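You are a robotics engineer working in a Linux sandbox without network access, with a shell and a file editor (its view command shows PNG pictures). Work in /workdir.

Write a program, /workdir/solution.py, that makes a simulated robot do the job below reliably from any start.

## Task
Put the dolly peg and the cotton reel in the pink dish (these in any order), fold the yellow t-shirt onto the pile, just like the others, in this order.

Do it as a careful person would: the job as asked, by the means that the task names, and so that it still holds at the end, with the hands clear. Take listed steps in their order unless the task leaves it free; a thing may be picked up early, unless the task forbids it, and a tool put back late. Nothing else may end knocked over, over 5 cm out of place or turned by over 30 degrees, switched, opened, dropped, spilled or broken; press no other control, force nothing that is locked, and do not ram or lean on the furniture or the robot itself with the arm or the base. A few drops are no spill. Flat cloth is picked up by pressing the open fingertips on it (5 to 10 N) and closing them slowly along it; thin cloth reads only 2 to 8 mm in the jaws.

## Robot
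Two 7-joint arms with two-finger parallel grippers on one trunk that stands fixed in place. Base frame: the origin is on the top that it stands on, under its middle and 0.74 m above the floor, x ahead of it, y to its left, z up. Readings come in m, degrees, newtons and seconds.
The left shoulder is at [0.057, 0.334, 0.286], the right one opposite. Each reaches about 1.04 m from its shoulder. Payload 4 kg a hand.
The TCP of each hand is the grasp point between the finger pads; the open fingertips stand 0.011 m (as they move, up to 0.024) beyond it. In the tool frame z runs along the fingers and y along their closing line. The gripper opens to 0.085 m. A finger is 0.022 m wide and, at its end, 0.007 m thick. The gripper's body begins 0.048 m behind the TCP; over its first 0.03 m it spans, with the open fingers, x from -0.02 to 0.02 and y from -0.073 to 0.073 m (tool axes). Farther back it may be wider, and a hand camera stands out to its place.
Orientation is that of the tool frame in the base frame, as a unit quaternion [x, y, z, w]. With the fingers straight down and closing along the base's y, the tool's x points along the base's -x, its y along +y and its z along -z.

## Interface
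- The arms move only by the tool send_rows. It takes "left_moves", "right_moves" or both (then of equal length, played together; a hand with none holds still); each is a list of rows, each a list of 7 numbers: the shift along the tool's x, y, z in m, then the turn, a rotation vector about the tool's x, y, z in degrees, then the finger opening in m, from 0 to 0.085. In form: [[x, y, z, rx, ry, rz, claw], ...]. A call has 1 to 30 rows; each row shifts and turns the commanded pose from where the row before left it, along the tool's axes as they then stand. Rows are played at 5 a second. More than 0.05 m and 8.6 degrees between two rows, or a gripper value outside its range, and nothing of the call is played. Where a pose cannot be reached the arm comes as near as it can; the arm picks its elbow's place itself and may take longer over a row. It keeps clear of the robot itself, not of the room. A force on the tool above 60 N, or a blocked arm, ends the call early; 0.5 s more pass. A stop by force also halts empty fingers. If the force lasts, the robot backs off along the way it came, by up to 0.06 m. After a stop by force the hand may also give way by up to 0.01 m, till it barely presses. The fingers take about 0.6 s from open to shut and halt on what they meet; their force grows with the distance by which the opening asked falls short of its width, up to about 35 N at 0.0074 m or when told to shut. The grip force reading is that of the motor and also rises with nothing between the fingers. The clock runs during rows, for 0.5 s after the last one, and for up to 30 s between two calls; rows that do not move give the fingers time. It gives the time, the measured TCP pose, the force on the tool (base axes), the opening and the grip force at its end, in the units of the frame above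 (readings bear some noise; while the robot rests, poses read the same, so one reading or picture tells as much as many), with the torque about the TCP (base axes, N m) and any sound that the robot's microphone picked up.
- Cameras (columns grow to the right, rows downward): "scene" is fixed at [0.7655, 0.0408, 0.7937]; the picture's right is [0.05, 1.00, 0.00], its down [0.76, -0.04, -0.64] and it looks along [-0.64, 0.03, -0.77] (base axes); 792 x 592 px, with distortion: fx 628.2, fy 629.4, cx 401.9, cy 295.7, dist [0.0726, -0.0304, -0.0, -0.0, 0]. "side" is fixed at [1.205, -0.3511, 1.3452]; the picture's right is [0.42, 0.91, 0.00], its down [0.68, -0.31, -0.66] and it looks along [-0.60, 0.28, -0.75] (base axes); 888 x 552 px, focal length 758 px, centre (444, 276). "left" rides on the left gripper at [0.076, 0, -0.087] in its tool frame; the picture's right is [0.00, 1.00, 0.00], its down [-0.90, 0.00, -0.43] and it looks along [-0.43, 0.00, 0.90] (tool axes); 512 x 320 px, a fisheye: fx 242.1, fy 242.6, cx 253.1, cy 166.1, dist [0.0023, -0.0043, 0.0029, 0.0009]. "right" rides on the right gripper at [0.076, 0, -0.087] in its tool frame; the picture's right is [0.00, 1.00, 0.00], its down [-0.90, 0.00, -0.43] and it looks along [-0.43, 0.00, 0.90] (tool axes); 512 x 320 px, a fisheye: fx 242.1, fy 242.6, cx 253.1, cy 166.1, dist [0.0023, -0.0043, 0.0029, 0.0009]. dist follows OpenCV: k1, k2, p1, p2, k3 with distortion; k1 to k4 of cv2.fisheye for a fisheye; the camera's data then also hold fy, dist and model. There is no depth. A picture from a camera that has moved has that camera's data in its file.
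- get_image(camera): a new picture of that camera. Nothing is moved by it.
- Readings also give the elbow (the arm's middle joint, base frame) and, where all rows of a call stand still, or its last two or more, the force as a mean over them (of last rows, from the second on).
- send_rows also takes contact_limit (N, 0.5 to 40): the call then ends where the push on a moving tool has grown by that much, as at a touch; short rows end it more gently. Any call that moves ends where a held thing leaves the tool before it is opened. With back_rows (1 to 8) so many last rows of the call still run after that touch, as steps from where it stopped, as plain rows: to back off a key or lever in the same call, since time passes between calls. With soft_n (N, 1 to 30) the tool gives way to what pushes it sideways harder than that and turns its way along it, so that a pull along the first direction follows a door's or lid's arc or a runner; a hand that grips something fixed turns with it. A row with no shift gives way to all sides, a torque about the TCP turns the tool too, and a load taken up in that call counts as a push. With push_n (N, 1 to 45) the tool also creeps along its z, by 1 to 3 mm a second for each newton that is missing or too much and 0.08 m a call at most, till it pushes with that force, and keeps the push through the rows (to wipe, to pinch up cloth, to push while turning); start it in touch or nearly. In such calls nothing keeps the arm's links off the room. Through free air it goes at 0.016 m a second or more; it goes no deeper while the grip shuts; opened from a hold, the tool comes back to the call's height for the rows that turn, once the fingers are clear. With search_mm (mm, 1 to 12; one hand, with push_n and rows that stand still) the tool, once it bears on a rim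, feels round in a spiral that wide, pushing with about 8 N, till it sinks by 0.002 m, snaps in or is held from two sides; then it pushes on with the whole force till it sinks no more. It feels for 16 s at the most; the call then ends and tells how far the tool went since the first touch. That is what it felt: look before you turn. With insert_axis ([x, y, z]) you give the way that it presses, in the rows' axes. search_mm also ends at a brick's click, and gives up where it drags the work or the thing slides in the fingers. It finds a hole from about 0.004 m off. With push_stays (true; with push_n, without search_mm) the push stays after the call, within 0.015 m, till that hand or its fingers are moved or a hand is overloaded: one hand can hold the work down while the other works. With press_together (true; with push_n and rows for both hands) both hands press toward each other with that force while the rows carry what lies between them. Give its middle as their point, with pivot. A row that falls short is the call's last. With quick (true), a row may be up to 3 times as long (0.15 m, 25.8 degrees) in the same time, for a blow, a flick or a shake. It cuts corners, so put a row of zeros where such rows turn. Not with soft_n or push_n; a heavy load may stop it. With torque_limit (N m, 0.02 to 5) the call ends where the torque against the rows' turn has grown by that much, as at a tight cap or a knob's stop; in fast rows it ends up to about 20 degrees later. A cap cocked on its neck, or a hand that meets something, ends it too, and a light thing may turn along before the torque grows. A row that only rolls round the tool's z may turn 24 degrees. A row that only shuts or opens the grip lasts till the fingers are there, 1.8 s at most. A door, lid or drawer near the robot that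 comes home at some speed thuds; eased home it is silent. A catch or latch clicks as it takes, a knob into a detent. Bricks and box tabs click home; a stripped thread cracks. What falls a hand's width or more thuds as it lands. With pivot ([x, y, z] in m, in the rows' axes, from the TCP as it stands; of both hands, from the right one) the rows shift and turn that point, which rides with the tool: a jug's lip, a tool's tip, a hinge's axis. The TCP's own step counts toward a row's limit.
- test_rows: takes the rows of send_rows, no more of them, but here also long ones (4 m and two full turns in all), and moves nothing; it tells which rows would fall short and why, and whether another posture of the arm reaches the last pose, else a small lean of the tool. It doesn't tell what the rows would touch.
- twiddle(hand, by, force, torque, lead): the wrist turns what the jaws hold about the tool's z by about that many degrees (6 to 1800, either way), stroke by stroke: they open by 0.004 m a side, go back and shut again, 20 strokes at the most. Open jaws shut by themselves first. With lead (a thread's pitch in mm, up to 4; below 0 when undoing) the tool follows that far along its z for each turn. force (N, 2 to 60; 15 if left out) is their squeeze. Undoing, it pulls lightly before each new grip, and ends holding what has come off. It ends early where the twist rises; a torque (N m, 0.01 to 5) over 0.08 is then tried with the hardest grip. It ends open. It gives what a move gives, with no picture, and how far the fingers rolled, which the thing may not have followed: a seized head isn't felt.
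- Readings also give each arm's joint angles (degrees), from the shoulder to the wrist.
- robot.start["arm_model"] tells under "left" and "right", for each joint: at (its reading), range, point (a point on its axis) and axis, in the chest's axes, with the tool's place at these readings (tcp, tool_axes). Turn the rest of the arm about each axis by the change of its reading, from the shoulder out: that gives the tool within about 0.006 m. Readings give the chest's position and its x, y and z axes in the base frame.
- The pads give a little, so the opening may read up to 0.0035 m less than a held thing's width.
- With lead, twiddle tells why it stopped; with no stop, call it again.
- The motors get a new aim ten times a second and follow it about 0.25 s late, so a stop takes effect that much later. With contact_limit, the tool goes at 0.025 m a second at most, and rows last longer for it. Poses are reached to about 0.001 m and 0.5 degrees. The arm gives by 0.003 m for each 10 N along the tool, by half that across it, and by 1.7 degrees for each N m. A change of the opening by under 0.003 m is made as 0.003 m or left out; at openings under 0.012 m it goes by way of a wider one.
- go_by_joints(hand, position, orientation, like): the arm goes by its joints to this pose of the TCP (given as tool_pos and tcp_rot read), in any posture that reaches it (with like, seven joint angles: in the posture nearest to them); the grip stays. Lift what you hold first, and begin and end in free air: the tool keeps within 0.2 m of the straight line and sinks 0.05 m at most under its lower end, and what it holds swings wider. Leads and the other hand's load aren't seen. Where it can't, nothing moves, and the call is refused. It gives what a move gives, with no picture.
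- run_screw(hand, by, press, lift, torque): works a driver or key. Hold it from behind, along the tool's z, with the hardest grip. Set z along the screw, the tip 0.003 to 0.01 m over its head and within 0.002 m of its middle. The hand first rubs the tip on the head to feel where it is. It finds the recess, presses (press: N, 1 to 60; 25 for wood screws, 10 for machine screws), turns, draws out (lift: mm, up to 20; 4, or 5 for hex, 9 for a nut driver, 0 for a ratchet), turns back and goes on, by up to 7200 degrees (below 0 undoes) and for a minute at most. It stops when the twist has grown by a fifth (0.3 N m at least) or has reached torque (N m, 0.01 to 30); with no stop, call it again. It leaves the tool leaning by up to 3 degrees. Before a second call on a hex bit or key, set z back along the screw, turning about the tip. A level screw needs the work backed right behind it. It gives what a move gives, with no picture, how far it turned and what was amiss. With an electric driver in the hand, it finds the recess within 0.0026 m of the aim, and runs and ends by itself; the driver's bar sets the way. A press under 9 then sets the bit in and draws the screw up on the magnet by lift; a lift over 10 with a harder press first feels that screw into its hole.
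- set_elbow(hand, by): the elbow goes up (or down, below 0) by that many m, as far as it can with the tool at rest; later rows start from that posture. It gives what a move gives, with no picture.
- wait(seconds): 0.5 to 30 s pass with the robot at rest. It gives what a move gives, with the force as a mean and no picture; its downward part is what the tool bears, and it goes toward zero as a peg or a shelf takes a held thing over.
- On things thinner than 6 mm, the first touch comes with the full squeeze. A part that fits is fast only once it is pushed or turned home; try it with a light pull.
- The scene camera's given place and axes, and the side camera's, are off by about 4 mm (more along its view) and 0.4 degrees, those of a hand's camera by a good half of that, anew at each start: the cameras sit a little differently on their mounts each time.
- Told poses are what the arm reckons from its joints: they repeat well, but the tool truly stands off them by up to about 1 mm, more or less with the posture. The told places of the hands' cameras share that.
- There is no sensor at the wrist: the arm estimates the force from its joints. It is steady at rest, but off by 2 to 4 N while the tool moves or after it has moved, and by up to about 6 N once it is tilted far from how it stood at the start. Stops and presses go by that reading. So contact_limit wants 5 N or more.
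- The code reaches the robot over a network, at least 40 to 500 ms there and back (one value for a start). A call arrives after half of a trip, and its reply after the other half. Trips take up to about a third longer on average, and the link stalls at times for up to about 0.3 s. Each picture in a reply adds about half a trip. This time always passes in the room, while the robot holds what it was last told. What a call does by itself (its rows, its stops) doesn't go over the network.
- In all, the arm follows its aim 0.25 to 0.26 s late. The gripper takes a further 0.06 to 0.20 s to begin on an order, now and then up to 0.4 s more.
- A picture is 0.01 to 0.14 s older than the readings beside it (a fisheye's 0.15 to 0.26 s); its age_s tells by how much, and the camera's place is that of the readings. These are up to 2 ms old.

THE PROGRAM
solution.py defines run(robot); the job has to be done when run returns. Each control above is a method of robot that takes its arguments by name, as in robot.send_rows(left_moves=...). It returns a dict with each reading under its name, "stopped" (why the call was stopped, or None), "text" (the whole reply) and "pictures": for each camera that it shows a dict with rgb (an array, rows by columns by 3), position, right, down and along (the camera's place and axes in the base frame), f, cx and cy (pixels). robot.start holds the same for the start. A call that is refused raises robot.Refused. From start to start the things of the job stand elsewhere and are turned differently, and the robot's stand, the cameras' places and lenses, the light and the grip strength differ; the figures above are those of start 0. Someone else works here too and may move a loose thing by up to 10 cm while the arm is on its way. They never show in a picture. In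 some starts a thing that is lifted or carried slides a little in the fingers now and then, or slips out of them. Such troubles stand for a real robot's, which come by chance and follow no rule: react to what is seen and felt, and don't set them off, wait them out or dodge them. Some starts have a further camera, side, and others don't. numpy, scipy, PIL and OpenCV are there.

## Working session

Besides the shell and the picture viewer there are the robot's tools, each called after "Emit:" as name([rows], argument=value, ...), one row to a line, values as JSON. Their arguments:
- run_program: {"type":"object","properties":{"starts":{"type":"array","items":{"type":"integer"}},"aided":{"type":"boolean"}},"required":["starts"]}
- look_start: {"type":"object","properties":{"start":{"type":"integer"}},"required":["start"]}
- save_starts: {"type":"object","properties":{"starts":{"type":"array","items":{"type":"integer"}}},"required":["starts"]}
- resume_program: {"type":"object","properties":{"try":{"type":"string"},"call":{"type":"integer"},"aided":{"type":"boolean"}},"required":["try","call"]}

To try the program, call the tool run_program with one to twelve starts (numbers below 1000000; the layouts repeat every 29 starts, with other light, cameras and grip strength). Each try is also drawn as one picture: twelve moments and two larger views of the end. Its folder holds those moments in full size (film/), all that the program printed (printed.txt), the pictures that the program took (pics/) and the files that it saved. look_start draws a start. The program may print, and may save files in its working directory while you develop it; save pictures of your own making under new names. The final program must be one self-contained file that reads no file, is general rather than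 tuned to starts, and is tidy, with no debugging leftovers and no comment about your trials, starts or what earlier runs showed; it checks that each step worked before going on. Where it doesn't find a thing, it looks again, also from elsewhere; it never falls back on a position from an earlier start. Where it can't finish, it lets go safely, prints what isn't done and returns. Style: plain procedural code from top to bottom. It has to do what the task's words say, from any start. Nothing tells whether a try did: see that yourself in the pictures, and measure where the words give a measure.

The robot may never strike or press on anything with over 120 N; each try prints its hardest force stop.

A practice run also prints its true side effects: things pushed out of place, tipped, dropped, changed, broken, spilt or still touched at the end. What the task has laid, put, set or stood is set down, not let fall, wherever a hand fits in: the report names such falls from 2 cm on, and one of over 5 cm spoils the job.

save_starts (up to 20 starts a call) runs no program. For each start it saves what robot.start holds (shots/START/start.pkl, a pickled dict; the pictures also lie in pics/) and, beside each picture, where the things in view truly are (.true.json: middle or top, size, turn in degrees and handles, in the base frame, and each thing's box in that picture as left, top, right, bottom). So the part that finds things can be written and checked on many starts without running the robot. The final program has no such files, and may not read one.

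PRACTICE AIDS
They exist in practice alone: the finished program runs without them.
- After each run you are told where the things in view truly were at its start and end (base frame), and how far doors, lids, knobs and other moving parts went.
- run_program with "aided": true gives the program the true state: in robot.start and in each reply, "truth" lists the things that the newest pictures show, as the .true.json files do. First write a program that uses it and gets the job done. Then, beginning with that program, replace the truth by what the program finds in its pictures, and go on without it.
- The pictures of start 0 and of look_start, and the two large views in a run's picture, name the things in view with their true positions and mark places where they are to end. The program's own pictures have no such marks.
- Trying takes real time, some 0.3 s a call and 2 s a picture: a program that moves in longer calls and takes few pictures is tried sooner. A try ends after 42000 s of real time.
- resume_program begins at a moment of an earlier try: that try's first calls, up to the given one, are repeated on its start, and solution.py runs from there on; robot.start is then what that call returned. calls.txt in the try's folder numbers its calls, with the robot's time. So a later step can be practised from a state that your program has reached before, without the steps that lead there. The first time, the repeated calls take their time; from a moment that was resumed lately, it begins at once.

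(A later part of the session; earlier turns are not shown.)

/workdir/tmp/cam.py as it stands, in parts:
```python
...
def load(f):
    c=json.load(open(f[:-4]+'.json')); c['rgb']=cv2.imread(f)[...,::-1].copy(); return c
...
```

View /workdir/tmp/o.png

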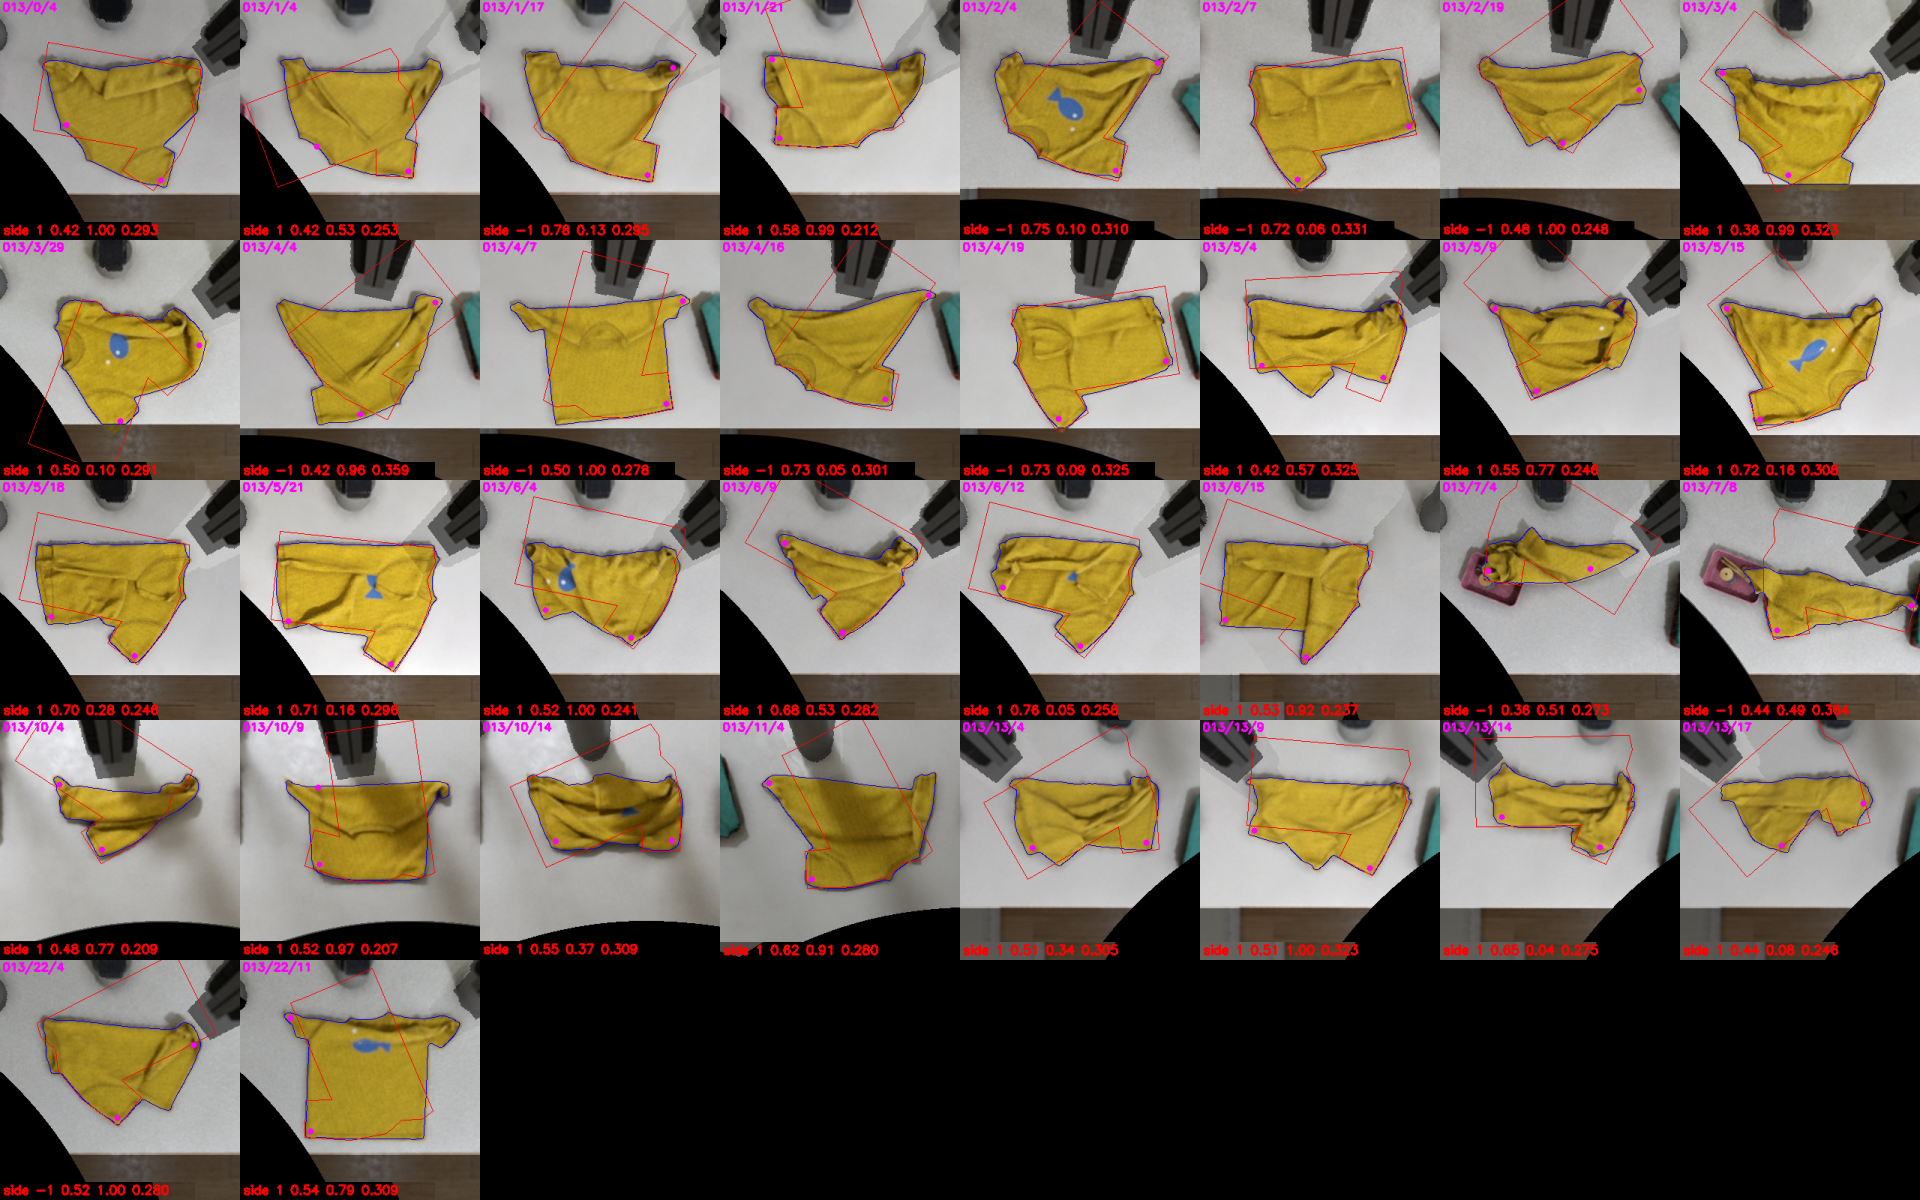

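```bash
cd /workdir/runs; python -c "
import json;d=json.load(open('013_start2/state_158.json'));print(d['poses'])
d=json.load(open('013_start2/state_162.json'));print(d['poses'])"; grep -n "STOP\|STRAIN\|REFUSED" 013_start*/log.txt | cut -c1-170 | head -40; grep -n "^pile\|^near\|^table" 013_start7/log.txt | cut -c1-150 | head -30
```

```text
{'left': [0.37206795924511843, -0.16882249690667409, 0.10371920512776912, 0.4171562851018533, -0.026342058253238543, -0.030112070236609976], 'right': [0.23379785241603196, -0.17916811087526532, 0.10643364964415034, -0.1821867010918845, -0.2748821803879293, 1.13246391367193]}
{'left': [0.378228177629409, 0.13690350621183195, 0.2463153621652957, 2.117468719026448, -0.06568920224796554, -0.11687035982766884], 'right': [0.4480115748111073, 0.018570797706971443, 0.24569538612555622, 2.118164323646529, -0.1212729267262488, 0.49018443453622346]}
013_start13/log.txt:94:      STOP stopped in row 1 (right hand): the force on the tool changed by as much as was asked; the commanded pose now lies on the row's line, as 
013_start13/log.txt:418:   STRAIN right 1.97 6 / 18 [ 0.245 -0.287  0.56   1.569  0.322  0.02 ]
013_start3/log.txt:43:   STRAIN right 1.67 6 / 7 [-0.016 -0.139  0.053  0.969 -0.297 -0.432]
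013_start3/log.txt:47:   STRAIN right 1.71 0 / 2 [-0.017 -0.139  0.052  0.971 -0.294 -0.431]
013_start3/log.txt:52:   STRAIN right 1.61 0 / 3 [-0.016 -0.139  0.009  0.962 -0.298 -0.43 ]
013_start3/log.txt:55:   STRAIN right 1.69 0 / 9 [-0.016 -0.138  0.13   0.967 -0.296 -0.432]
013_start3/log.txt:85:      STOP stopped in row 1 (right hand): the force on the tool changed by as much as was asked; the commanded pose now lies on the row's line, as f
013_start3/log.txt:89:      STOP stopped in row 1 (right hand): the force on the tool changed by as much as was asked; the commanded pose now lies on the row's line, as f
013_start3/log.txt:93:      STOP stopped in row 1 (right hand): the force on the tool changed by as much as was asked; the commanded pose now lies on the row's line, as f
013_start4/log.txt:77:      STOP stopped in row 1 (right hand): the force on the tool changed by as much as was asked; the commanded pose now lies on the row's line, as f
013_start5/log.txt:81:      STOP stopped in row 1 (right hand): the force on the tool changed by as much as was asked; the commanded pose now lies on the row's line, as f
013_start5/log.txt:85:      STOP stopped in row 1 (right hand): the force on the tool changed by as much as was asked; the commanded pose now lies on the row's line, as f
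013_start5/log.txt:89:      STOP stopped in row 1 (right hand): the force on the tool changed by as much as was asked; the commanded pose now lies on the row's line, as f
013_start5/log.txt:440:   STRAIN right 0.81 6 / 18 [ 0.214 -0.172  0.56   1.568  0.153  0.381]
013_start6/log.txt:322:   STRAIN right 0.82 6 / 18 [ 0.214 -0.175  0.56   1.577  0.114  0.375]
013_start6/log.txt:370:   STRAIN right 0.84 6 / 18 [ 0.217 -0.173  0.56   1.575  0.081  0.371]
013_start7/log.txt:77:      STOP stopped in row 1 (right hand): the force on the tool changed by as much as was asked; the commanded pose now lies on the row's line, as f
013_start7/log.txt:81:      STOP stopped in row 1 (right hand): the force on the tool changed by as much as was asked; the commanded pose now lies on the row's line, as f
013_start7/log.txt:85:      STOP stopped in row 1 (right hand): the force on the tool changed by as much as was asked; the commanded pose now lies on the row's line, as f
013_start7/log.txt:124:      STOP stopped in row 1 (right hand): the force on the tool changed by as much as was asked; the commanded pose now lies on the row's line, as 
013_start7/log.txt:140:      STOP stopped in row 1 (right hand): the force on the tool changed by as much as was asked; the commanded pose now lies on the row's line, as 
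013_start7/log.txt:156:      STOP stopped in row 1 (right hand): the force on the tool changed by as much as was asked; the commanded pose now lies on the row's line, as 
013_start7/log.txt:172:      STOP stopped in row 1 (right hand): the force on the tool changed by as much as was asked; the commanded pose now lies on the row's line, as 
013_start7/log.txt:188:      STOP stopped in row 1 (right hand): the force on the tool changed by as much as was asked; the commanded pose now lies on the row's line, as 
013_start7/log.txt:204:      STOP stopped in row 1 (right hand): the force on the tool changed by as much as was asked; the commanded pose now lies on the row's line, as 
013_start7/log.txt:220:      STOP stopped in row 1 (right hand): the force on the tool changed by as much as was asked; the commanded pose now lies on the row's line, as 
013_start7/log.txt:236:      STOP stopped in row 1 (right hand): the force on the tool changed by as much as was asked; the commanded pose now lies on the row's line, as 
013_start7/log.txt:378:      STOP stopped in row 7 (right hand): the force on the tool passed its limit at 78 N (the readings are from after the stop); the commanded pose
18:table (array([-0.22 , -0.546]), array([0.49 , 0.842])) (array([-0.24 , -0.566]), array([0.74 , 0.872]))
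22:near dish ((array([ 0.233, -0.153]), np.float64(1.0995574287564276)), np.float64(0.9018827763928998))
26:near reel ((array([ 0.435, -0.037]), np.float64(1.5707963267948966)), np.float64(0.7600042724609375))
59:near peg ((array([ 0.386, -0.123]), np.float64(2.383214722875207)), np.float64(0.8189217758178711))
101:near pile ((array([0.322, 0.402]), np.float64(3.036872898470133)), np.float64(0.9333386705063813))
105:near shirt ((array([0.281, 0.108]), np.float64(1.8224858058191304)), np.float64(0.9970693585151417))
114:pile [0.322 0.402] 353.99999999999994 work [0.232 0.02 ]
```

```bash
cd /workdir/runs; awk '/^[0-9]+ t=/{n=$1} n>=28 && n<=76' 013_start7/log.txt | cut -c1-190
```

```text
28 t=0.0 real=172 take_picture/look_at/find_dish/put_in_dish {'camera': 'right'}
29 t=58.5 real=175 look_at/find_dish/put_in_dish {'right_moves': 1}
      r [0.223, -0.1653, 0.2068] F[1.4, -1.3, 0.9] o0.0 g31.0 q[39, -3, -6, 130, -1, 53, 2]
30 t=0.0 real=178 take_picture/look_at/find_dish/put_in_dish {'camera': 'right'}
31 t=61.5 real=185 look_at/find/put_in_dish {'right_moves': 4}
      r [0.3734, -0.1284, 0.2071] F[-0.4, 1.2, 0.3] o0.0 g31.8 q[36, 15, 4, 108, -1, 56, 2]
32 t=0.0 real=187 take_picture/look_at/find/put_in_dish {'camera': 'right'}
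near peg ((array([ 0.386, -0.123]), np.float64(2.383214722875207)), np.float64(0.8189217758178711))
33 t=64.7 real=194 take_small/put_in_dish {'right_moves': 10}
      r [0.388, -0.1249, 0.1534] F[-0.5, -0.5, 1.2] o0.0419 g0.2 q[38, 24, 17, 110, -18, 52, -55]
34 t=0.0 real=197 take_picture/take_small/put_in_dish {'camera': 'right'}
35 t=67.1 real=202 take_small/put_in_dish {'right_moves': 2}
      r [0.388, -0.1246, 0.0839] F[-0.2, -0.9, -0.1] o0.0419 g0.0 q[37, 31, 14, 114, -22, 41, -50]
36 t=0.0 real=204 take_picture/take_small/put_in_dish {'camera': 'right'}
37 t=70.5 real=211 take_small/put_in_dish {'right_moves': 2, 'contact_limit': 12}
      r [0.3862, -0.1248, 0.0272] F[0.6, 0.2, 0.4] o0.0419 g0.0 q[34, 38, 12, 116, -28, 32, -44]
38 t=72.1 real=216 take_small/put_in_dish {'right_moves': 2}
      r [0.3866, -0.1245, 0.0279] F[0.0, 0.3, 0.0] o0.0147 g41.9 q[34, 38, 12, 116, -28, 32, -44]
39 t=73.4 real=221 set_in_dish/put_in_dish {'right_moves': 3}
      r [0.3863, -0.1248, 0.077] F[-1.3, 0.7, -0.5] o0.0147 g41.9 q[37, 32, 15, 115, -24, 40, -48]
40 t=77.0 real=235 set_in_dish/put_in_dish {'right_moves': 14}
      r [0.2162, -0.1509, 0.0759] F[-1.0, 0.8, 0.5] o0.0147 g42.0 q[45, 23, -8, 136, 9, 29, 3]
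41 t=0.0 real=238 take_picture/set_in_dish/put_in_dish {'camera': 'right'}
42 t=79.0 real=245 set_in_dish/put_in_dish {'right_moves': 1, 'contact_limit': 8}
      r [0.2165, -0.1504, 0.0702] F[-1.8, 1.4, 3.6] o0.0147 g41.6 q[45, 24, -7, 136, 10, 28, 2]
      STOP stopped in row 1 (right hand): the force on the tool changed by as much as was asked; the commanded pose now lies on the row's line, as far along as the tool got
      # stopped in row 1 (right hand): the force on the tool changed by as much as was asked; the commanded pose now lies on the row's line, as far along as the tool got
43 t=80.3 real=253 set_in_dish/put_in_dish {'right_moves': 1, 'contact_limit': 11}
      r [0.2166, -0.1499, 0.07] F[-0.9, 0.5, 3.9] o0.0147 g41.8 q[45, 24, -7, 136, 10, 28, 2]
      STOP stopped in row 1 (right hand): the force on the tool changed by as much as was asked; the commanded pose now lies on the row's line, as far along as the tool got
      # stopped in row 1 (right hand): the force on the tool changed by as much as was asked; the commanded pose now lies on the row's line, as far along as the tool got
44 t=81.7 real=261 set_in_dish/put_in_dish {'right_moves': 1, 'contact_limit': 14}
      r [0.2165, -0.1493, 0.0697] F[-0.9, 0.6, 3.9] o0.0147 g41.7 q[46, 24, -7, 136, 10, 28, 1]
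      STOP stopped in row 1 (right hand): the force on the tool changed by as much as was asked; the commanded pose now lies on the row's line, as far along as the tool got
      # stopped in row 1 (right hand): the force on the tool changed by as much as was asked; the commanded pose now lies on the row's line, as far along as the tool got
45 t=83.2 real=268 set_in_dish/put_in_dish {'right_moves': 2}
      r [0.2164, -0.1503, 0.0694] F[-1.0, 0.9, 3.3] o0.0259 g0.1 q[45, 24, -7, 136, 10, 28, 2]
46 t=84.8 real=276 set_in_dish/put_in_dish {'right_moves': 4}
      r [0.2157, -0.1507, 0.1541] F[-0.5, 1.3, 0.2] o0.0 g33.8 q[41, 10, -11, 130, 5, 48, 8]
47 t=87.4 real=287 rest/put_in_dish {'right_moves': 9}
      r [0.4613, -0.2605, 0.3829] F[1.4, 0.4, 0.4] o0.0 g33.2 q[18, 13, 11, 78, -2, 90, -7]
48 t=89.7 real=297 look_at/find_dish/put_in_dish {'right_moves': 7}
      r [0.2215, -0.1631, 0.2062] F[0.8, 0.6, 1.6] o0.0 g34.0 q[35, -2, -10, 129, -1, 53, 1]
49 t=0.0 real=300 take_picture/look_at/find_dish/put_in_dish {'camera': 'right'}
50 t=93.1 real=313 rest/find/find_pile {'right_moves': 7}
      r [0.4611, -0.2597, 0.3846] F[0.4, 1.6, 0.0] o0.0 g33.1 q[19, 12, 13, 78, -3, 90, -6]
51 t=95.6 real=323 look_at/find/find_pile {'left_moves': 5}
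      l [0.3335, 0.3989, 0.3245] F[0.3, 0.0, 0.1] o0.0 g31.1 q[3, -4, 17, 107, 1, 77, -1]
52 t=0.0 real=326 take_picture/look_at/find/find_pile {'camera': 'left'}
near pile ((array([0.322, 0.402]), np.float64(3.036872898470133)), np.float64(0.9333386705063813))
53 t=99.5 real=341 look_at/find/find_shirt {'left_moves': 8}
      l [0.2862, 0.1104, 0.3243] F[-2.4, -0.5, -0.9] o0.0 g32.2 q[30, 2, -14, 102, 0, 77, 0]
54 t=0.0 real=343 take_picture/look_at/find/find_shirt {'camera': 'left'}
near shirt ((array([0.281, 0.108]), np.float64(1.8224858058191304)), np.float64(0.9970693585151417))
55 t=100.9 real=347 look_over/find_shirt/fold_shirt {'left_moves': 1, 'right_moves': 1}
      l [0.2867, 0.1017, 0.3245] F[-2.3, 0.6, -1.9] o0.0 g32.5 q[31, 3, -15, 101, 1, 77, 0]
      r [0.4603, -0.2602, 0.3835] F[0.8, 1.0, -0.4] o0.0 g32.9 q[20, 13, 13, 78, -3, 90, -7]
56 t=0.0 real=350 take_picture/look_over/find_shirt/fold_shirt {'camera': 'left'}
57 t=102.5 real=356 look_over/find_shirt/fold_shirt {'left_moves': 2, 'right_moves': 2}
      l [0.2368, 0.1487, 0.3241] F[-0.3, -0.9, -0.5] o0.0 g31.8 q[29, -7, -14, 110, -2, 77, 4]
      r [0.4593, -0.2594, 0.3845] F[1.2, 0.5, -0.7] o0.0 g32.7 q[20, 12, 13, 78, -3, 90, -7]
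58 t=0.0 real=358 take_picture/look_over/find_shirt/fold_shirt {'camera': 'left'}
pile [0.322 0.402] 353.99999999999994 work [0.232 0.02 ]
59 t=105.9 real=371 rest/slide_dish/make_room {'left_moves': 6}
      l [0.4622, 0.2607, 0.3826] F[-1.1, 0.9, -1.1] o0.0 g32.1 q[13, 13, 4, 77, -1, 90, -9]
60 t=108.4 real=379 slide_dish/make_room/fold_shirt {'right_moves': 9}
      r [0.2684, -0.1928, 0.1619] F[0.1, 0.7, 1.1] o0.0259 g0.1 q[36, 15, -6, 122, 9, 57, 16]
61 t=0.0 real=382 take_picture/slide_dish/make_room/fold_shirt {'camera': 'right'}
62 t=110.1 real=386 slide_dish/make_room/fold_shirt {'right_moves': 2}
      r [0.2672, -0.1918, 0.0781] F[-0.1, 0.2, -0.1] o0.0259 g0.1 q[36, 27, -5, 128, 12, 40, 12]
63 t=111.6 real=391 slide_dish/make_room/fold_shirt {'right_moves': 1, 'contact_limit': 8}
      r [0.2671, -0.192, 0.0708] F[-1.0, -0.2, 0.5] o0.0259 g0.1 q[37, 28, -5, 129, 12, 38, 11]
      STOP stopped in row 1 (right hand): the force on the tool changed by as much as was asked; the commanded pose now lies on the row's line, as far along as the tool got
      # stopped in row 1 (right hand): the force on the tool changed by as much as was asked; the commanded pose now lies on the row's line, as far along as the tool got
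64 t=113.2 real=396 slide_dish/make_room/fold_shirt {'right_moves': 4}
      r [0.2673, -0.1921, 0.1527] F[-0.1, 0.4, -1.0] o0.0 g33.2 q[34, 16, -7, 123, 9, 55, 15]
65 t=116.1 real=408 rest/slide_dish/make_room {'right_moves': 10}
      r [0.4606, -0.26, 0.3835] F[0.0, 0.5, 0.2] o0.0 g34.3 q[16, 13, 9, 78, -2, 90, -8]
66 t=118.5 real=417 look_at/find_dish/slide_dish {'right_moves': 7}
      r [0.2221, -0.1658, 0.2072] F[-0.1, 1.5, 2.1] o0.0 g33.6 q[33, -2, -12, 129, 0, 53, 2]
67 t=0.0 real=419 take_picture/look_at/find_dish/slide_dish {'camera': 'right'}
68 t=120.9 real=428 slide_dish/make_room/fold_shirt {'right_moves': 3}
      r [0.268, -0.1916, 0.1616] F[0.6, -0.2, 0.4] o0.0259 g0.1 q[31, 16, -10, 122, 9, 57, 15]
69 t=0.0 real=430 take_picture/slide_dish/make_room/fold_shirt {'camera': 'right'}
70 t=122.6 real=436 slide_dish/make_room/fold_shirt {'right_moves': 2}
      r [0.267, -0.1917, 0.0786] F[-0.6, -0.2, 1.1] o0.0259 g0.1 q[36, 27, -6, 128, 13, 40, 10]
71 t=124.5 real=444 slide_dish/make_room/fold_shirt {'right_moves': 1, 'contact_limit': 8}
      r [0.2675, -0.1917, 0.0648] F[-0.4, -1.2, 2.7] o0.0259 g0.0 q[36, 29, -6, 129, 14, 37, 9]
      STOP stopped in row 1 (right hand): the force on the tool changed by as much as was asked; the commanded pose now lies on the row's line, as far along as the tool got
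      # stopped in row 1 (right hand): the force on the tool changed by as much as was asked; the commanded pose now lies on the row's line, as far along as the tool got
72 t=126.0 real=450 slide_dish/make_room/fold_shirt {'right_moves': 4}
      r [0.2671, -0.1916, 0.1533] F[-0.8, 0.2, -0.6] o0.0 g33.4 q[33, 16, -9, 123, 10, 55, 14]
73 t=128.8 real=462 rest/slide_dish/make_room {'right_moves': 10}
      r [0.4593, -0.2605, 0.3842] F[-0.3, 1.0, 0.5] o0.0 g33.8 q[15, 12, 7, 78, -1, 90, -8]
74 t=131.1 real=472 look_at/find_dish/slide_dish {'right_moves': 7}
      r [0.2224, -0.1644, 0.2069] F[0.2, 0.5, 0.2] o0.0 g33.9 q[31, -2, -13, 129, -1, 53, 2]
75 t=0.0 real=475 take_picture/look_at/find_dish/slide_dish {'camera': 'right'}
76 t=133.7 real=485 slide_dish/make_room/fold_shirt {'right_moves': 3}
      r [0.2676, -0.1913, 0.1624] F[0.4, -0.2, -0.3] o0.0259 g0.1 q[31, 16, -12, 122, 10, 58, 14]
```

```bash
cd /workdir; wc -l sol/*.py; cat sol/1_motion.py
```

```text
  273 sol/1_motion.py
  166 sol/2_sight.py
  350 sol/3_things.py
  458 sol/4_cloth.py
   58 sol/9_run.py
   81 sol/dev.py
    4 sol/variants.py
 1390 total
"""Put the dolly peg and the cotton reel in the dish, then fold the t-shirt onto the pile.

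A hand's pose is [x, y, z, heading, lean x, lean y]: the place of the shut fingertips, the
direction of the hand's camera (the jaws close across it) and how the fingers lean from
straight down, in radians. A flat thing's frame is (origin, angle of its second axis).
"""
import cv2
import numpy as np
from scipy.spatial.transform import Rotation

HANDS = ("left", "right")
OTHER = {"left": "right", "right": "left"}
SIDE = {"left": 1.0, "right": -1.0}
SHOULDER = {"left": np.array([0.06, 0.334, 0.286]), "right": np.array([0.06, -0.334, 0.286])}
TRUNK = np.array([-0.03, 0.0])
UPPER_ARM, FOREARM, HAND, TIP = 0.4208, 0.3143, 0.334, 0.024

# Balls that stand for a hand: place in the tool frame from the fingertips, and radius.
HAND_BALLS = np.array([
    [0, 0, -0.02, 0.02], [0, 0.035, -0.08, 0.03], [0, -0.035, -0.08, 0.03],
    [0, 0, -0.14, 0.045], [0, 0, -0.2, 0.045], [0, 0, -0.27, 0.048], [0, 0, -HAND, 0.052],
    [0.076, 0, -0.115, 0.022], [0.055, 0.02, -0.2, 0.033], [0.055, -0.02, -0.2, 0.033]])
RADII = np.r_[HAND_BALLS[:, 3], [0.046] * 4, [0.056], [0.046] * 4, [0.056], [0.047] * 4]
PITCHES = np.radians(np.arange(-52, 53, 4))

now = {}  # what is known at present: readings, grips, pictures and the things found


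# ---------------------------------------------------------------- geometry

def unit(angle):
    return np.array([np.cos(angle), np.sin(angle)])


def bearing(vector):
    return np.arctan2(vector[1], vector[0])


def wrap(angle, period=2 * np.pi):
    return (angle + period / 2) % period - period / 2


def place(frame, points):
    """Base coordinates of points given across and along a flat thing."""
    origin, angle = frame
    return origin + np.asarray(points) @ np.array([unit(angle - np.pi / 2), unit(angle)])


def local(frame, points):
    origin, angle = frame
    return (np.asarray(points) - origin) @ np.array([unit(angle - np.pi / 2), unit(angle)]).T


def rectangle(size):
    return np.array([[1, 1], [1, -1], [-1, -1], [-1, 1]]) * np.array(size) / 2


def gap_to(frame, size, points):
    """How far points lie outside a rectangle (below zero inside it)."""
    out = np.abs(local(frame, points)) - np.array(size) / 2
    return np.linalg.norm(np.maximum(out, 0), axis=-1) + np.minimum(out.max(axis=-1), 0)


# ---------------------------------------------------------------- the arms

def rotation(poses):
    poses = np.atleast_2d(poses)
    zero = np.zeros(len(poses))
    lean = Rotation.from_rotvec(np.c_[poses[:, 5], -poses[:, 4], zero])
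    return lean * Rotation.from_quat(np.c_[np.cos(poses[:, 3] / 2), np.sin(poses[:, 3] / 2), zero, zero])


def note(reply):
    """Keep the readings of a reply, with each hand's pose in this program's terms."""
    now["reply"] = reply
    for hand in HANDS:
        turn = Rotation.from_quat(reply[hand + "_tcp_rot"])
        axis = turn.apply([0, 0, 1])
        tip = np.array(reply[hand + "_tool_pos"]) + TIP * axis
        lean = np.arccos(np.clip(-axis[2], -1, 1)) * unit(bearing(axis))
        camera = (Rotation.from_rotvec([-lean[1], lean[0], 0]) * turn).apply([1, 0, 0])
        outward = bearing(tip - HAND * axis - SHOULDER[hand])
        now[hand] = np.r_[tip, outward + wrap(bearing(camera) - outward), lean]
    return reply


def skeleton(hand, poses):
    """Centres of the balls that stand for an arm with its elbow up, for each pose."""
    poses = np.atleast_2d(poses)
    axes = rotation(poses).as_matrix()
    balls = poses[:, None, :3] + np.einsum("nij,kj->nki", axes, HAND_BALLS[:, :3])
    shoulder, wrist = SHOULDER[hand], balls[:, 6]
    span = wrist - shoulder
    flat, far = np.linalg.norm(span[:, :2], axis=1) + 1e-9, np.linalg.norm(span, axis=1)
    opening = (UPPER_ARM ** 2 + far ** 2 - FOREARM ** 2) / (2 * UPPER_ARM * far)
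    rise = np.arctan2(span[:, 2], flat) + np.arccos(np.clip(opening, -1, 1))
    elbow = shoulder + UPPER_ARM * np.c_[span[:, :2] * (np.cos(rise) / flat)[:, None], np.sin(rise)]
    share = np.arange(1, 6)[None, :, None] / 5
    column = shoulder * np.c_[np.ones((4, 2)), [0.75, 0.5, 0.25, 0.05]]
    return np.concatenate([balls, wrist[:, None] + (elbow - wrist)[:, None] * share,
                           elbow[:, None] + (shoulder - elbow)[:, None] * share,
                           np.broadcast_to(column, (len(poses), 4, 3))], axis=1)


def strain(hand, poses, other_pose=None):
    """Cost of poses for nearing a joint limit, the robot, the table or a wall; 1 is tight."""
    poses = np.atleast_2d(poses)
    balls = skeleton(hand, poses)
    wrist, elbow = balls[:, 6], balls[:, 14]
    span = wrist - SHOULDER[hand]
    far = np.linalg.norm(span, axis=1)
    forearm, (camera, _, fingers) = (wrist - elbow) / FOREARM, rotation(poses).as_matrix().transpose(2, 0, 1)
    bend = np.arccos(np.clip(np.sum(forearm * fingers, axis=1), -1, 1))
    outward = np.arctan2(span[:, 1], span[:, 0])
    droop = np.sum(np.cross(forearm, fingers)[:, :2] * unit(outward + np.pi / 2).T, axis=1)
    twist = np.arctan2(np.sum(np.cross(camera, forearm) * fingers, axis=1), np.sum(camera * forearm, axis=1))
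    roll = poses[:, 3] - outward
    roll += wrap(twist - roll) * np.clip(droop / 0.3, 0, 1)
    excess = [(far - 0.70) / 0.022, (0.29 - far) / 0.025, (bend - 1.85) / 0.14, (0.25 - droop) / 0.4,
              (0.16 - np.linalg.norm(span[:, :2], axis=1)) / 0.06, (np.abs(roll) - 2.5) / 0.4]
    cost = sum(np.maximum(term, 0) ** 2 for term in excess)

    def crowding(gaps, wanted):
        return np.maximum(1 - gaps.reshape(len(poses), -1).min(axis=1) / wanted, 0) ** 2

    def between(mine, fixed, radii):
        squares = (mine ** 2).sum(-1)[..., None] + (fixed ** 2).sum(-1) - 2 * mine @ fixed.T
        return np.sqrt(np.maximum(squares, 0)) - RADII[:mine.shape[1], None] - radii

    moving, radii = balls[:, :19], RADII[:19]
    others = skeleton(OTHER[hand], now[OTHER[hand]] if other_pose is None else other_pose)[0]
    cost += 3 * crowding(between(moving, others, RADII), 0.05)
    cost += 3 * crowding(between(balls[:, :10], balls[0, 19:], RADII[19:]), 0.035)
    cost += 3 * crowding(np.linalg.norm(moving[..., :2] - TRUNK, axis=2) - radii - 0.035, 0.04)
    cost += 3 * crowding(moving[:, 1:, 2] - radii[1:], 0.025)
    low, high = now["room"]
    inside = np.minimum(moving[..., :2] - low, high - moving[..., :2]).min(axis=2)
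    return cost + 3 * crowding(inside - radii, 0.03)


def easiest(hand, poses, other_pose=None, extra=0.0):
    """The least strained of some poses, upright ones first, and its cost."""
    poses = np.asarray(poses)
    cost = strain(hand, poses, other_pose) + 0.6 * (poses[:, 4:] ** 2).sum(axis=1) + extra
    return poses[np.argmin(cost)].copy(), cost.min()


def level_poses(point, headings, pitches=PITCHES):
    """Poses at a point that keep both fingertips equally high, either way round."""
    return np.array([[*point, heading, *(pitch * unit(heading))]
                     for given in headings for heading in wrap(given, np.pi) + np.pi * np.array([-1, 0, 1])
                     for pitch in pitches])


def relax(hand, pose, before, other_pose):
    """The pose with the lean, not far from the one before, that eases the arm most."""
    steps = np.radians([-27, -19, -12, -7, -3, 0, 3, 7, 12, 19, 27])
    change = np.stack(np.meshgrid(steps, steps), axis=-1).reshape(-1, 2)
    poses = np.c_[np.tile(pose[:4], (len(change), 1)), before[4:6] + change]
    return easiest(hand, poses, other_pose, 0.6 * (change ** 2).sum(axis=1))[0]


def plan(ways, start=None):
    """Poses and openings, close together, along the hands' ways.

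    A way is a list of (target, opening). A target is [x, y, z], with a heading, or with a
    heading and a lean; None keeps the pose or the opening.
    """
    last = {hand: np.r_[(start or now)[hand], now["grip"][hand]] for hand in HANDS}
    track = [dict(last)]
    for leg in zip(*ways.values()):
        begin, goal, given = dict(last), {}, {}
        for hand, (target, opening) in zip(ways, leg):
            target = last[hand][:6] if target is None else np.asarray(target, float)
            goal[hand] = np.r_[target, last[hand][len(target):6], last[hand][6] if opening is None else opening]
            given[hand] = len(target) == 6
        parts = max(max(np.linalg.norm(goal[hand][:3] - begin[hand][:3]) / 0.08,
                        abs(goal[hand][3] - begin[hand][3]) / 0.5, 1) for hand in ways)
        for share in np.linspace(0, 1, int(np.ceil(parts)) + 1)[1:]:
            ahead = {hand: begin[hand] + share * (goal[hand] - begin[hand]) for hand in ways}
            for hand in ways:
                pose = ahead[hand][:6]
                if not given[hand]:
                    pose = relax(hand, pose, last[hand], last[OTHER[hand]][:6])
                elif share < 1 and strain(hand, pose, last[OTHER[hand]][:6])[0] > 0.6:
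                    pose = relax(hand, pose, pose, last[OTHER[hand]][:6])
                last[hand] = np.r_[pose, goal[hand][6]]
            track.append(dict(last))
    return {hand: np.array([step[hand] for step in track]) for hand in ways}


def in_rows(tracks, pace):
    """The tracks in steps that fit a row, and the rows for these steps."""
    rows_needed = 0
    for track in tracks.values():
        turns = rotation(track)
        tcp = track[:, :3] - TIP * turns.apply([0, 0, 1])
        rows_needed = np.maximum(rows_needed, np.maximum(
            np.linalg.norm(np.diff(tcp, axis=0), axis=1) / pace, (turns[:-1].inv() * turns[1:]).magnitude() / 0.135))
    clock = np.r_[0, np.cumsum(rows_needed + 1e-3)]
    ticks = np.linspace(0, clock[-1], int(np.ceil(clock[-1])) + 1)
    steps, rows = {}, {}
    for hand, track in tracks.items():
        poses = np.array([np.interp(ticks, clock, column) for column in track[:, :6].T]).T
        steps[hand] = np.c_[poses, track[np.minimum(np.searchsorted(clock, ticks), len(track) - 1), 6]]
        turns = rotation(poses)
        shifts = turns[:-1].inv().apply(np.diff(poses[:, :3] - TIP * turns.apply([0, 0, 1]), axis=0))
        rows[hand] = np.c_[shifts, np.degrees((turns[:-1].inv() * turns[1:]).as_rotvec()), steps[hand][1:, 6]]
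    return steps, rows


def move(robot, ways, pace=0.045, **options):
    """Play the ways of one or both hands, passing over steps out of reach; true if they got to their ends."""
    tracks = plan(ways)
    for _ in range(8):
        steps, rows = in_rows(tracks, pace)
        reply = note(robot.send_rows(**{hand + "_moves": rows[hand][:30].tolist() for hand in ways}, **options))
        misses = sum(np.linalg.norm((steps[hand][1:31, :6] - now[hand]) * [1, 1, 1, 0.05, 0.05, 0.05], axis=1)
                     for hand in ways)
        short = misses[-1] > 0.012 * len(ways)
        reached = 1 + np.argmin(misses) if short else len(misses)
        for hand in ways:
            now["grip"][hand] = steps[hand][reached, 6]
        last = len(steps[hand]) - 1
        if reply["stopped"] or reached == last:
            return not reply["stopped"] and not short
        tracks = {hand: np.vstack([np.r_[now[hand], now["grip"][hand]], steps[hand][min(reached + 1 + 3 * short, last):]])
                  for hand in ways}
    return False


def set_grip(robot, openings, **options):
    """Stand still and take each hand through its list of openings."""
    rows = {hand + "_moves": [[0, 0, 0, 0, 0, 0, float(width)] for width in widths]
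            for hand, widths in openings.items()}
    for hand, widths in openings.items():
        now["grip"][hand] = widths[-1]
    return not note(robot.send_rows(**rows, **options))["stopped"]


def width_in(hand):
    return now["reply"][hand + "_opening"]


def raised(pose, by):
    return np.asarray(pose, float) + np.r_[0, 0, by, np.zeros(len(pose) - 3)]


def at_height(pose, height):
    return raised(pose, height - pose[2])


def rest_pose(hand):
    return np.array([0.46, SIDE[hand] * 0.26, 0.36, 0.0, 0.0, 0.0])


def stand_up(robot, hand, pose):
    """Bring a free hand to a pose high over the table, with the elbow up and the wrist unwound."""
    outward = bearing(skeleton(hand, pose)[0, 6] - SHOULDER[hand])
    swing, roll = -SIDE[hand] * np.degrees([outward, pose[3] - outward])
    try:
        note(robot.go_by_joints(hand=hand, position=(pose[:3] - TIP * rotation(pose).apply([0, 0, 1])[0]).tolist(),
                                orientation=rotation(pose).as_quat()[0].tolist(), like=[swing, 10, 0, 95, 0, 75, roll]))
    except robot.Refused:
        move(robot, {hand: [(pose, None)]})


def unwind(robot):
    """Set right each raised arm whose elbow has sunk to the side or whose wrist has rolled over."""
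    for hand in HANDS:
        angles = now["reply"][hand + "_joint angles"]
        if now[hand][2] > 0.17 and (abs(angles[2]) > 25 or abs(angles[4]) > 90 or angles[5] < 0):
            stand_up(robot, hand, now[hand])
```

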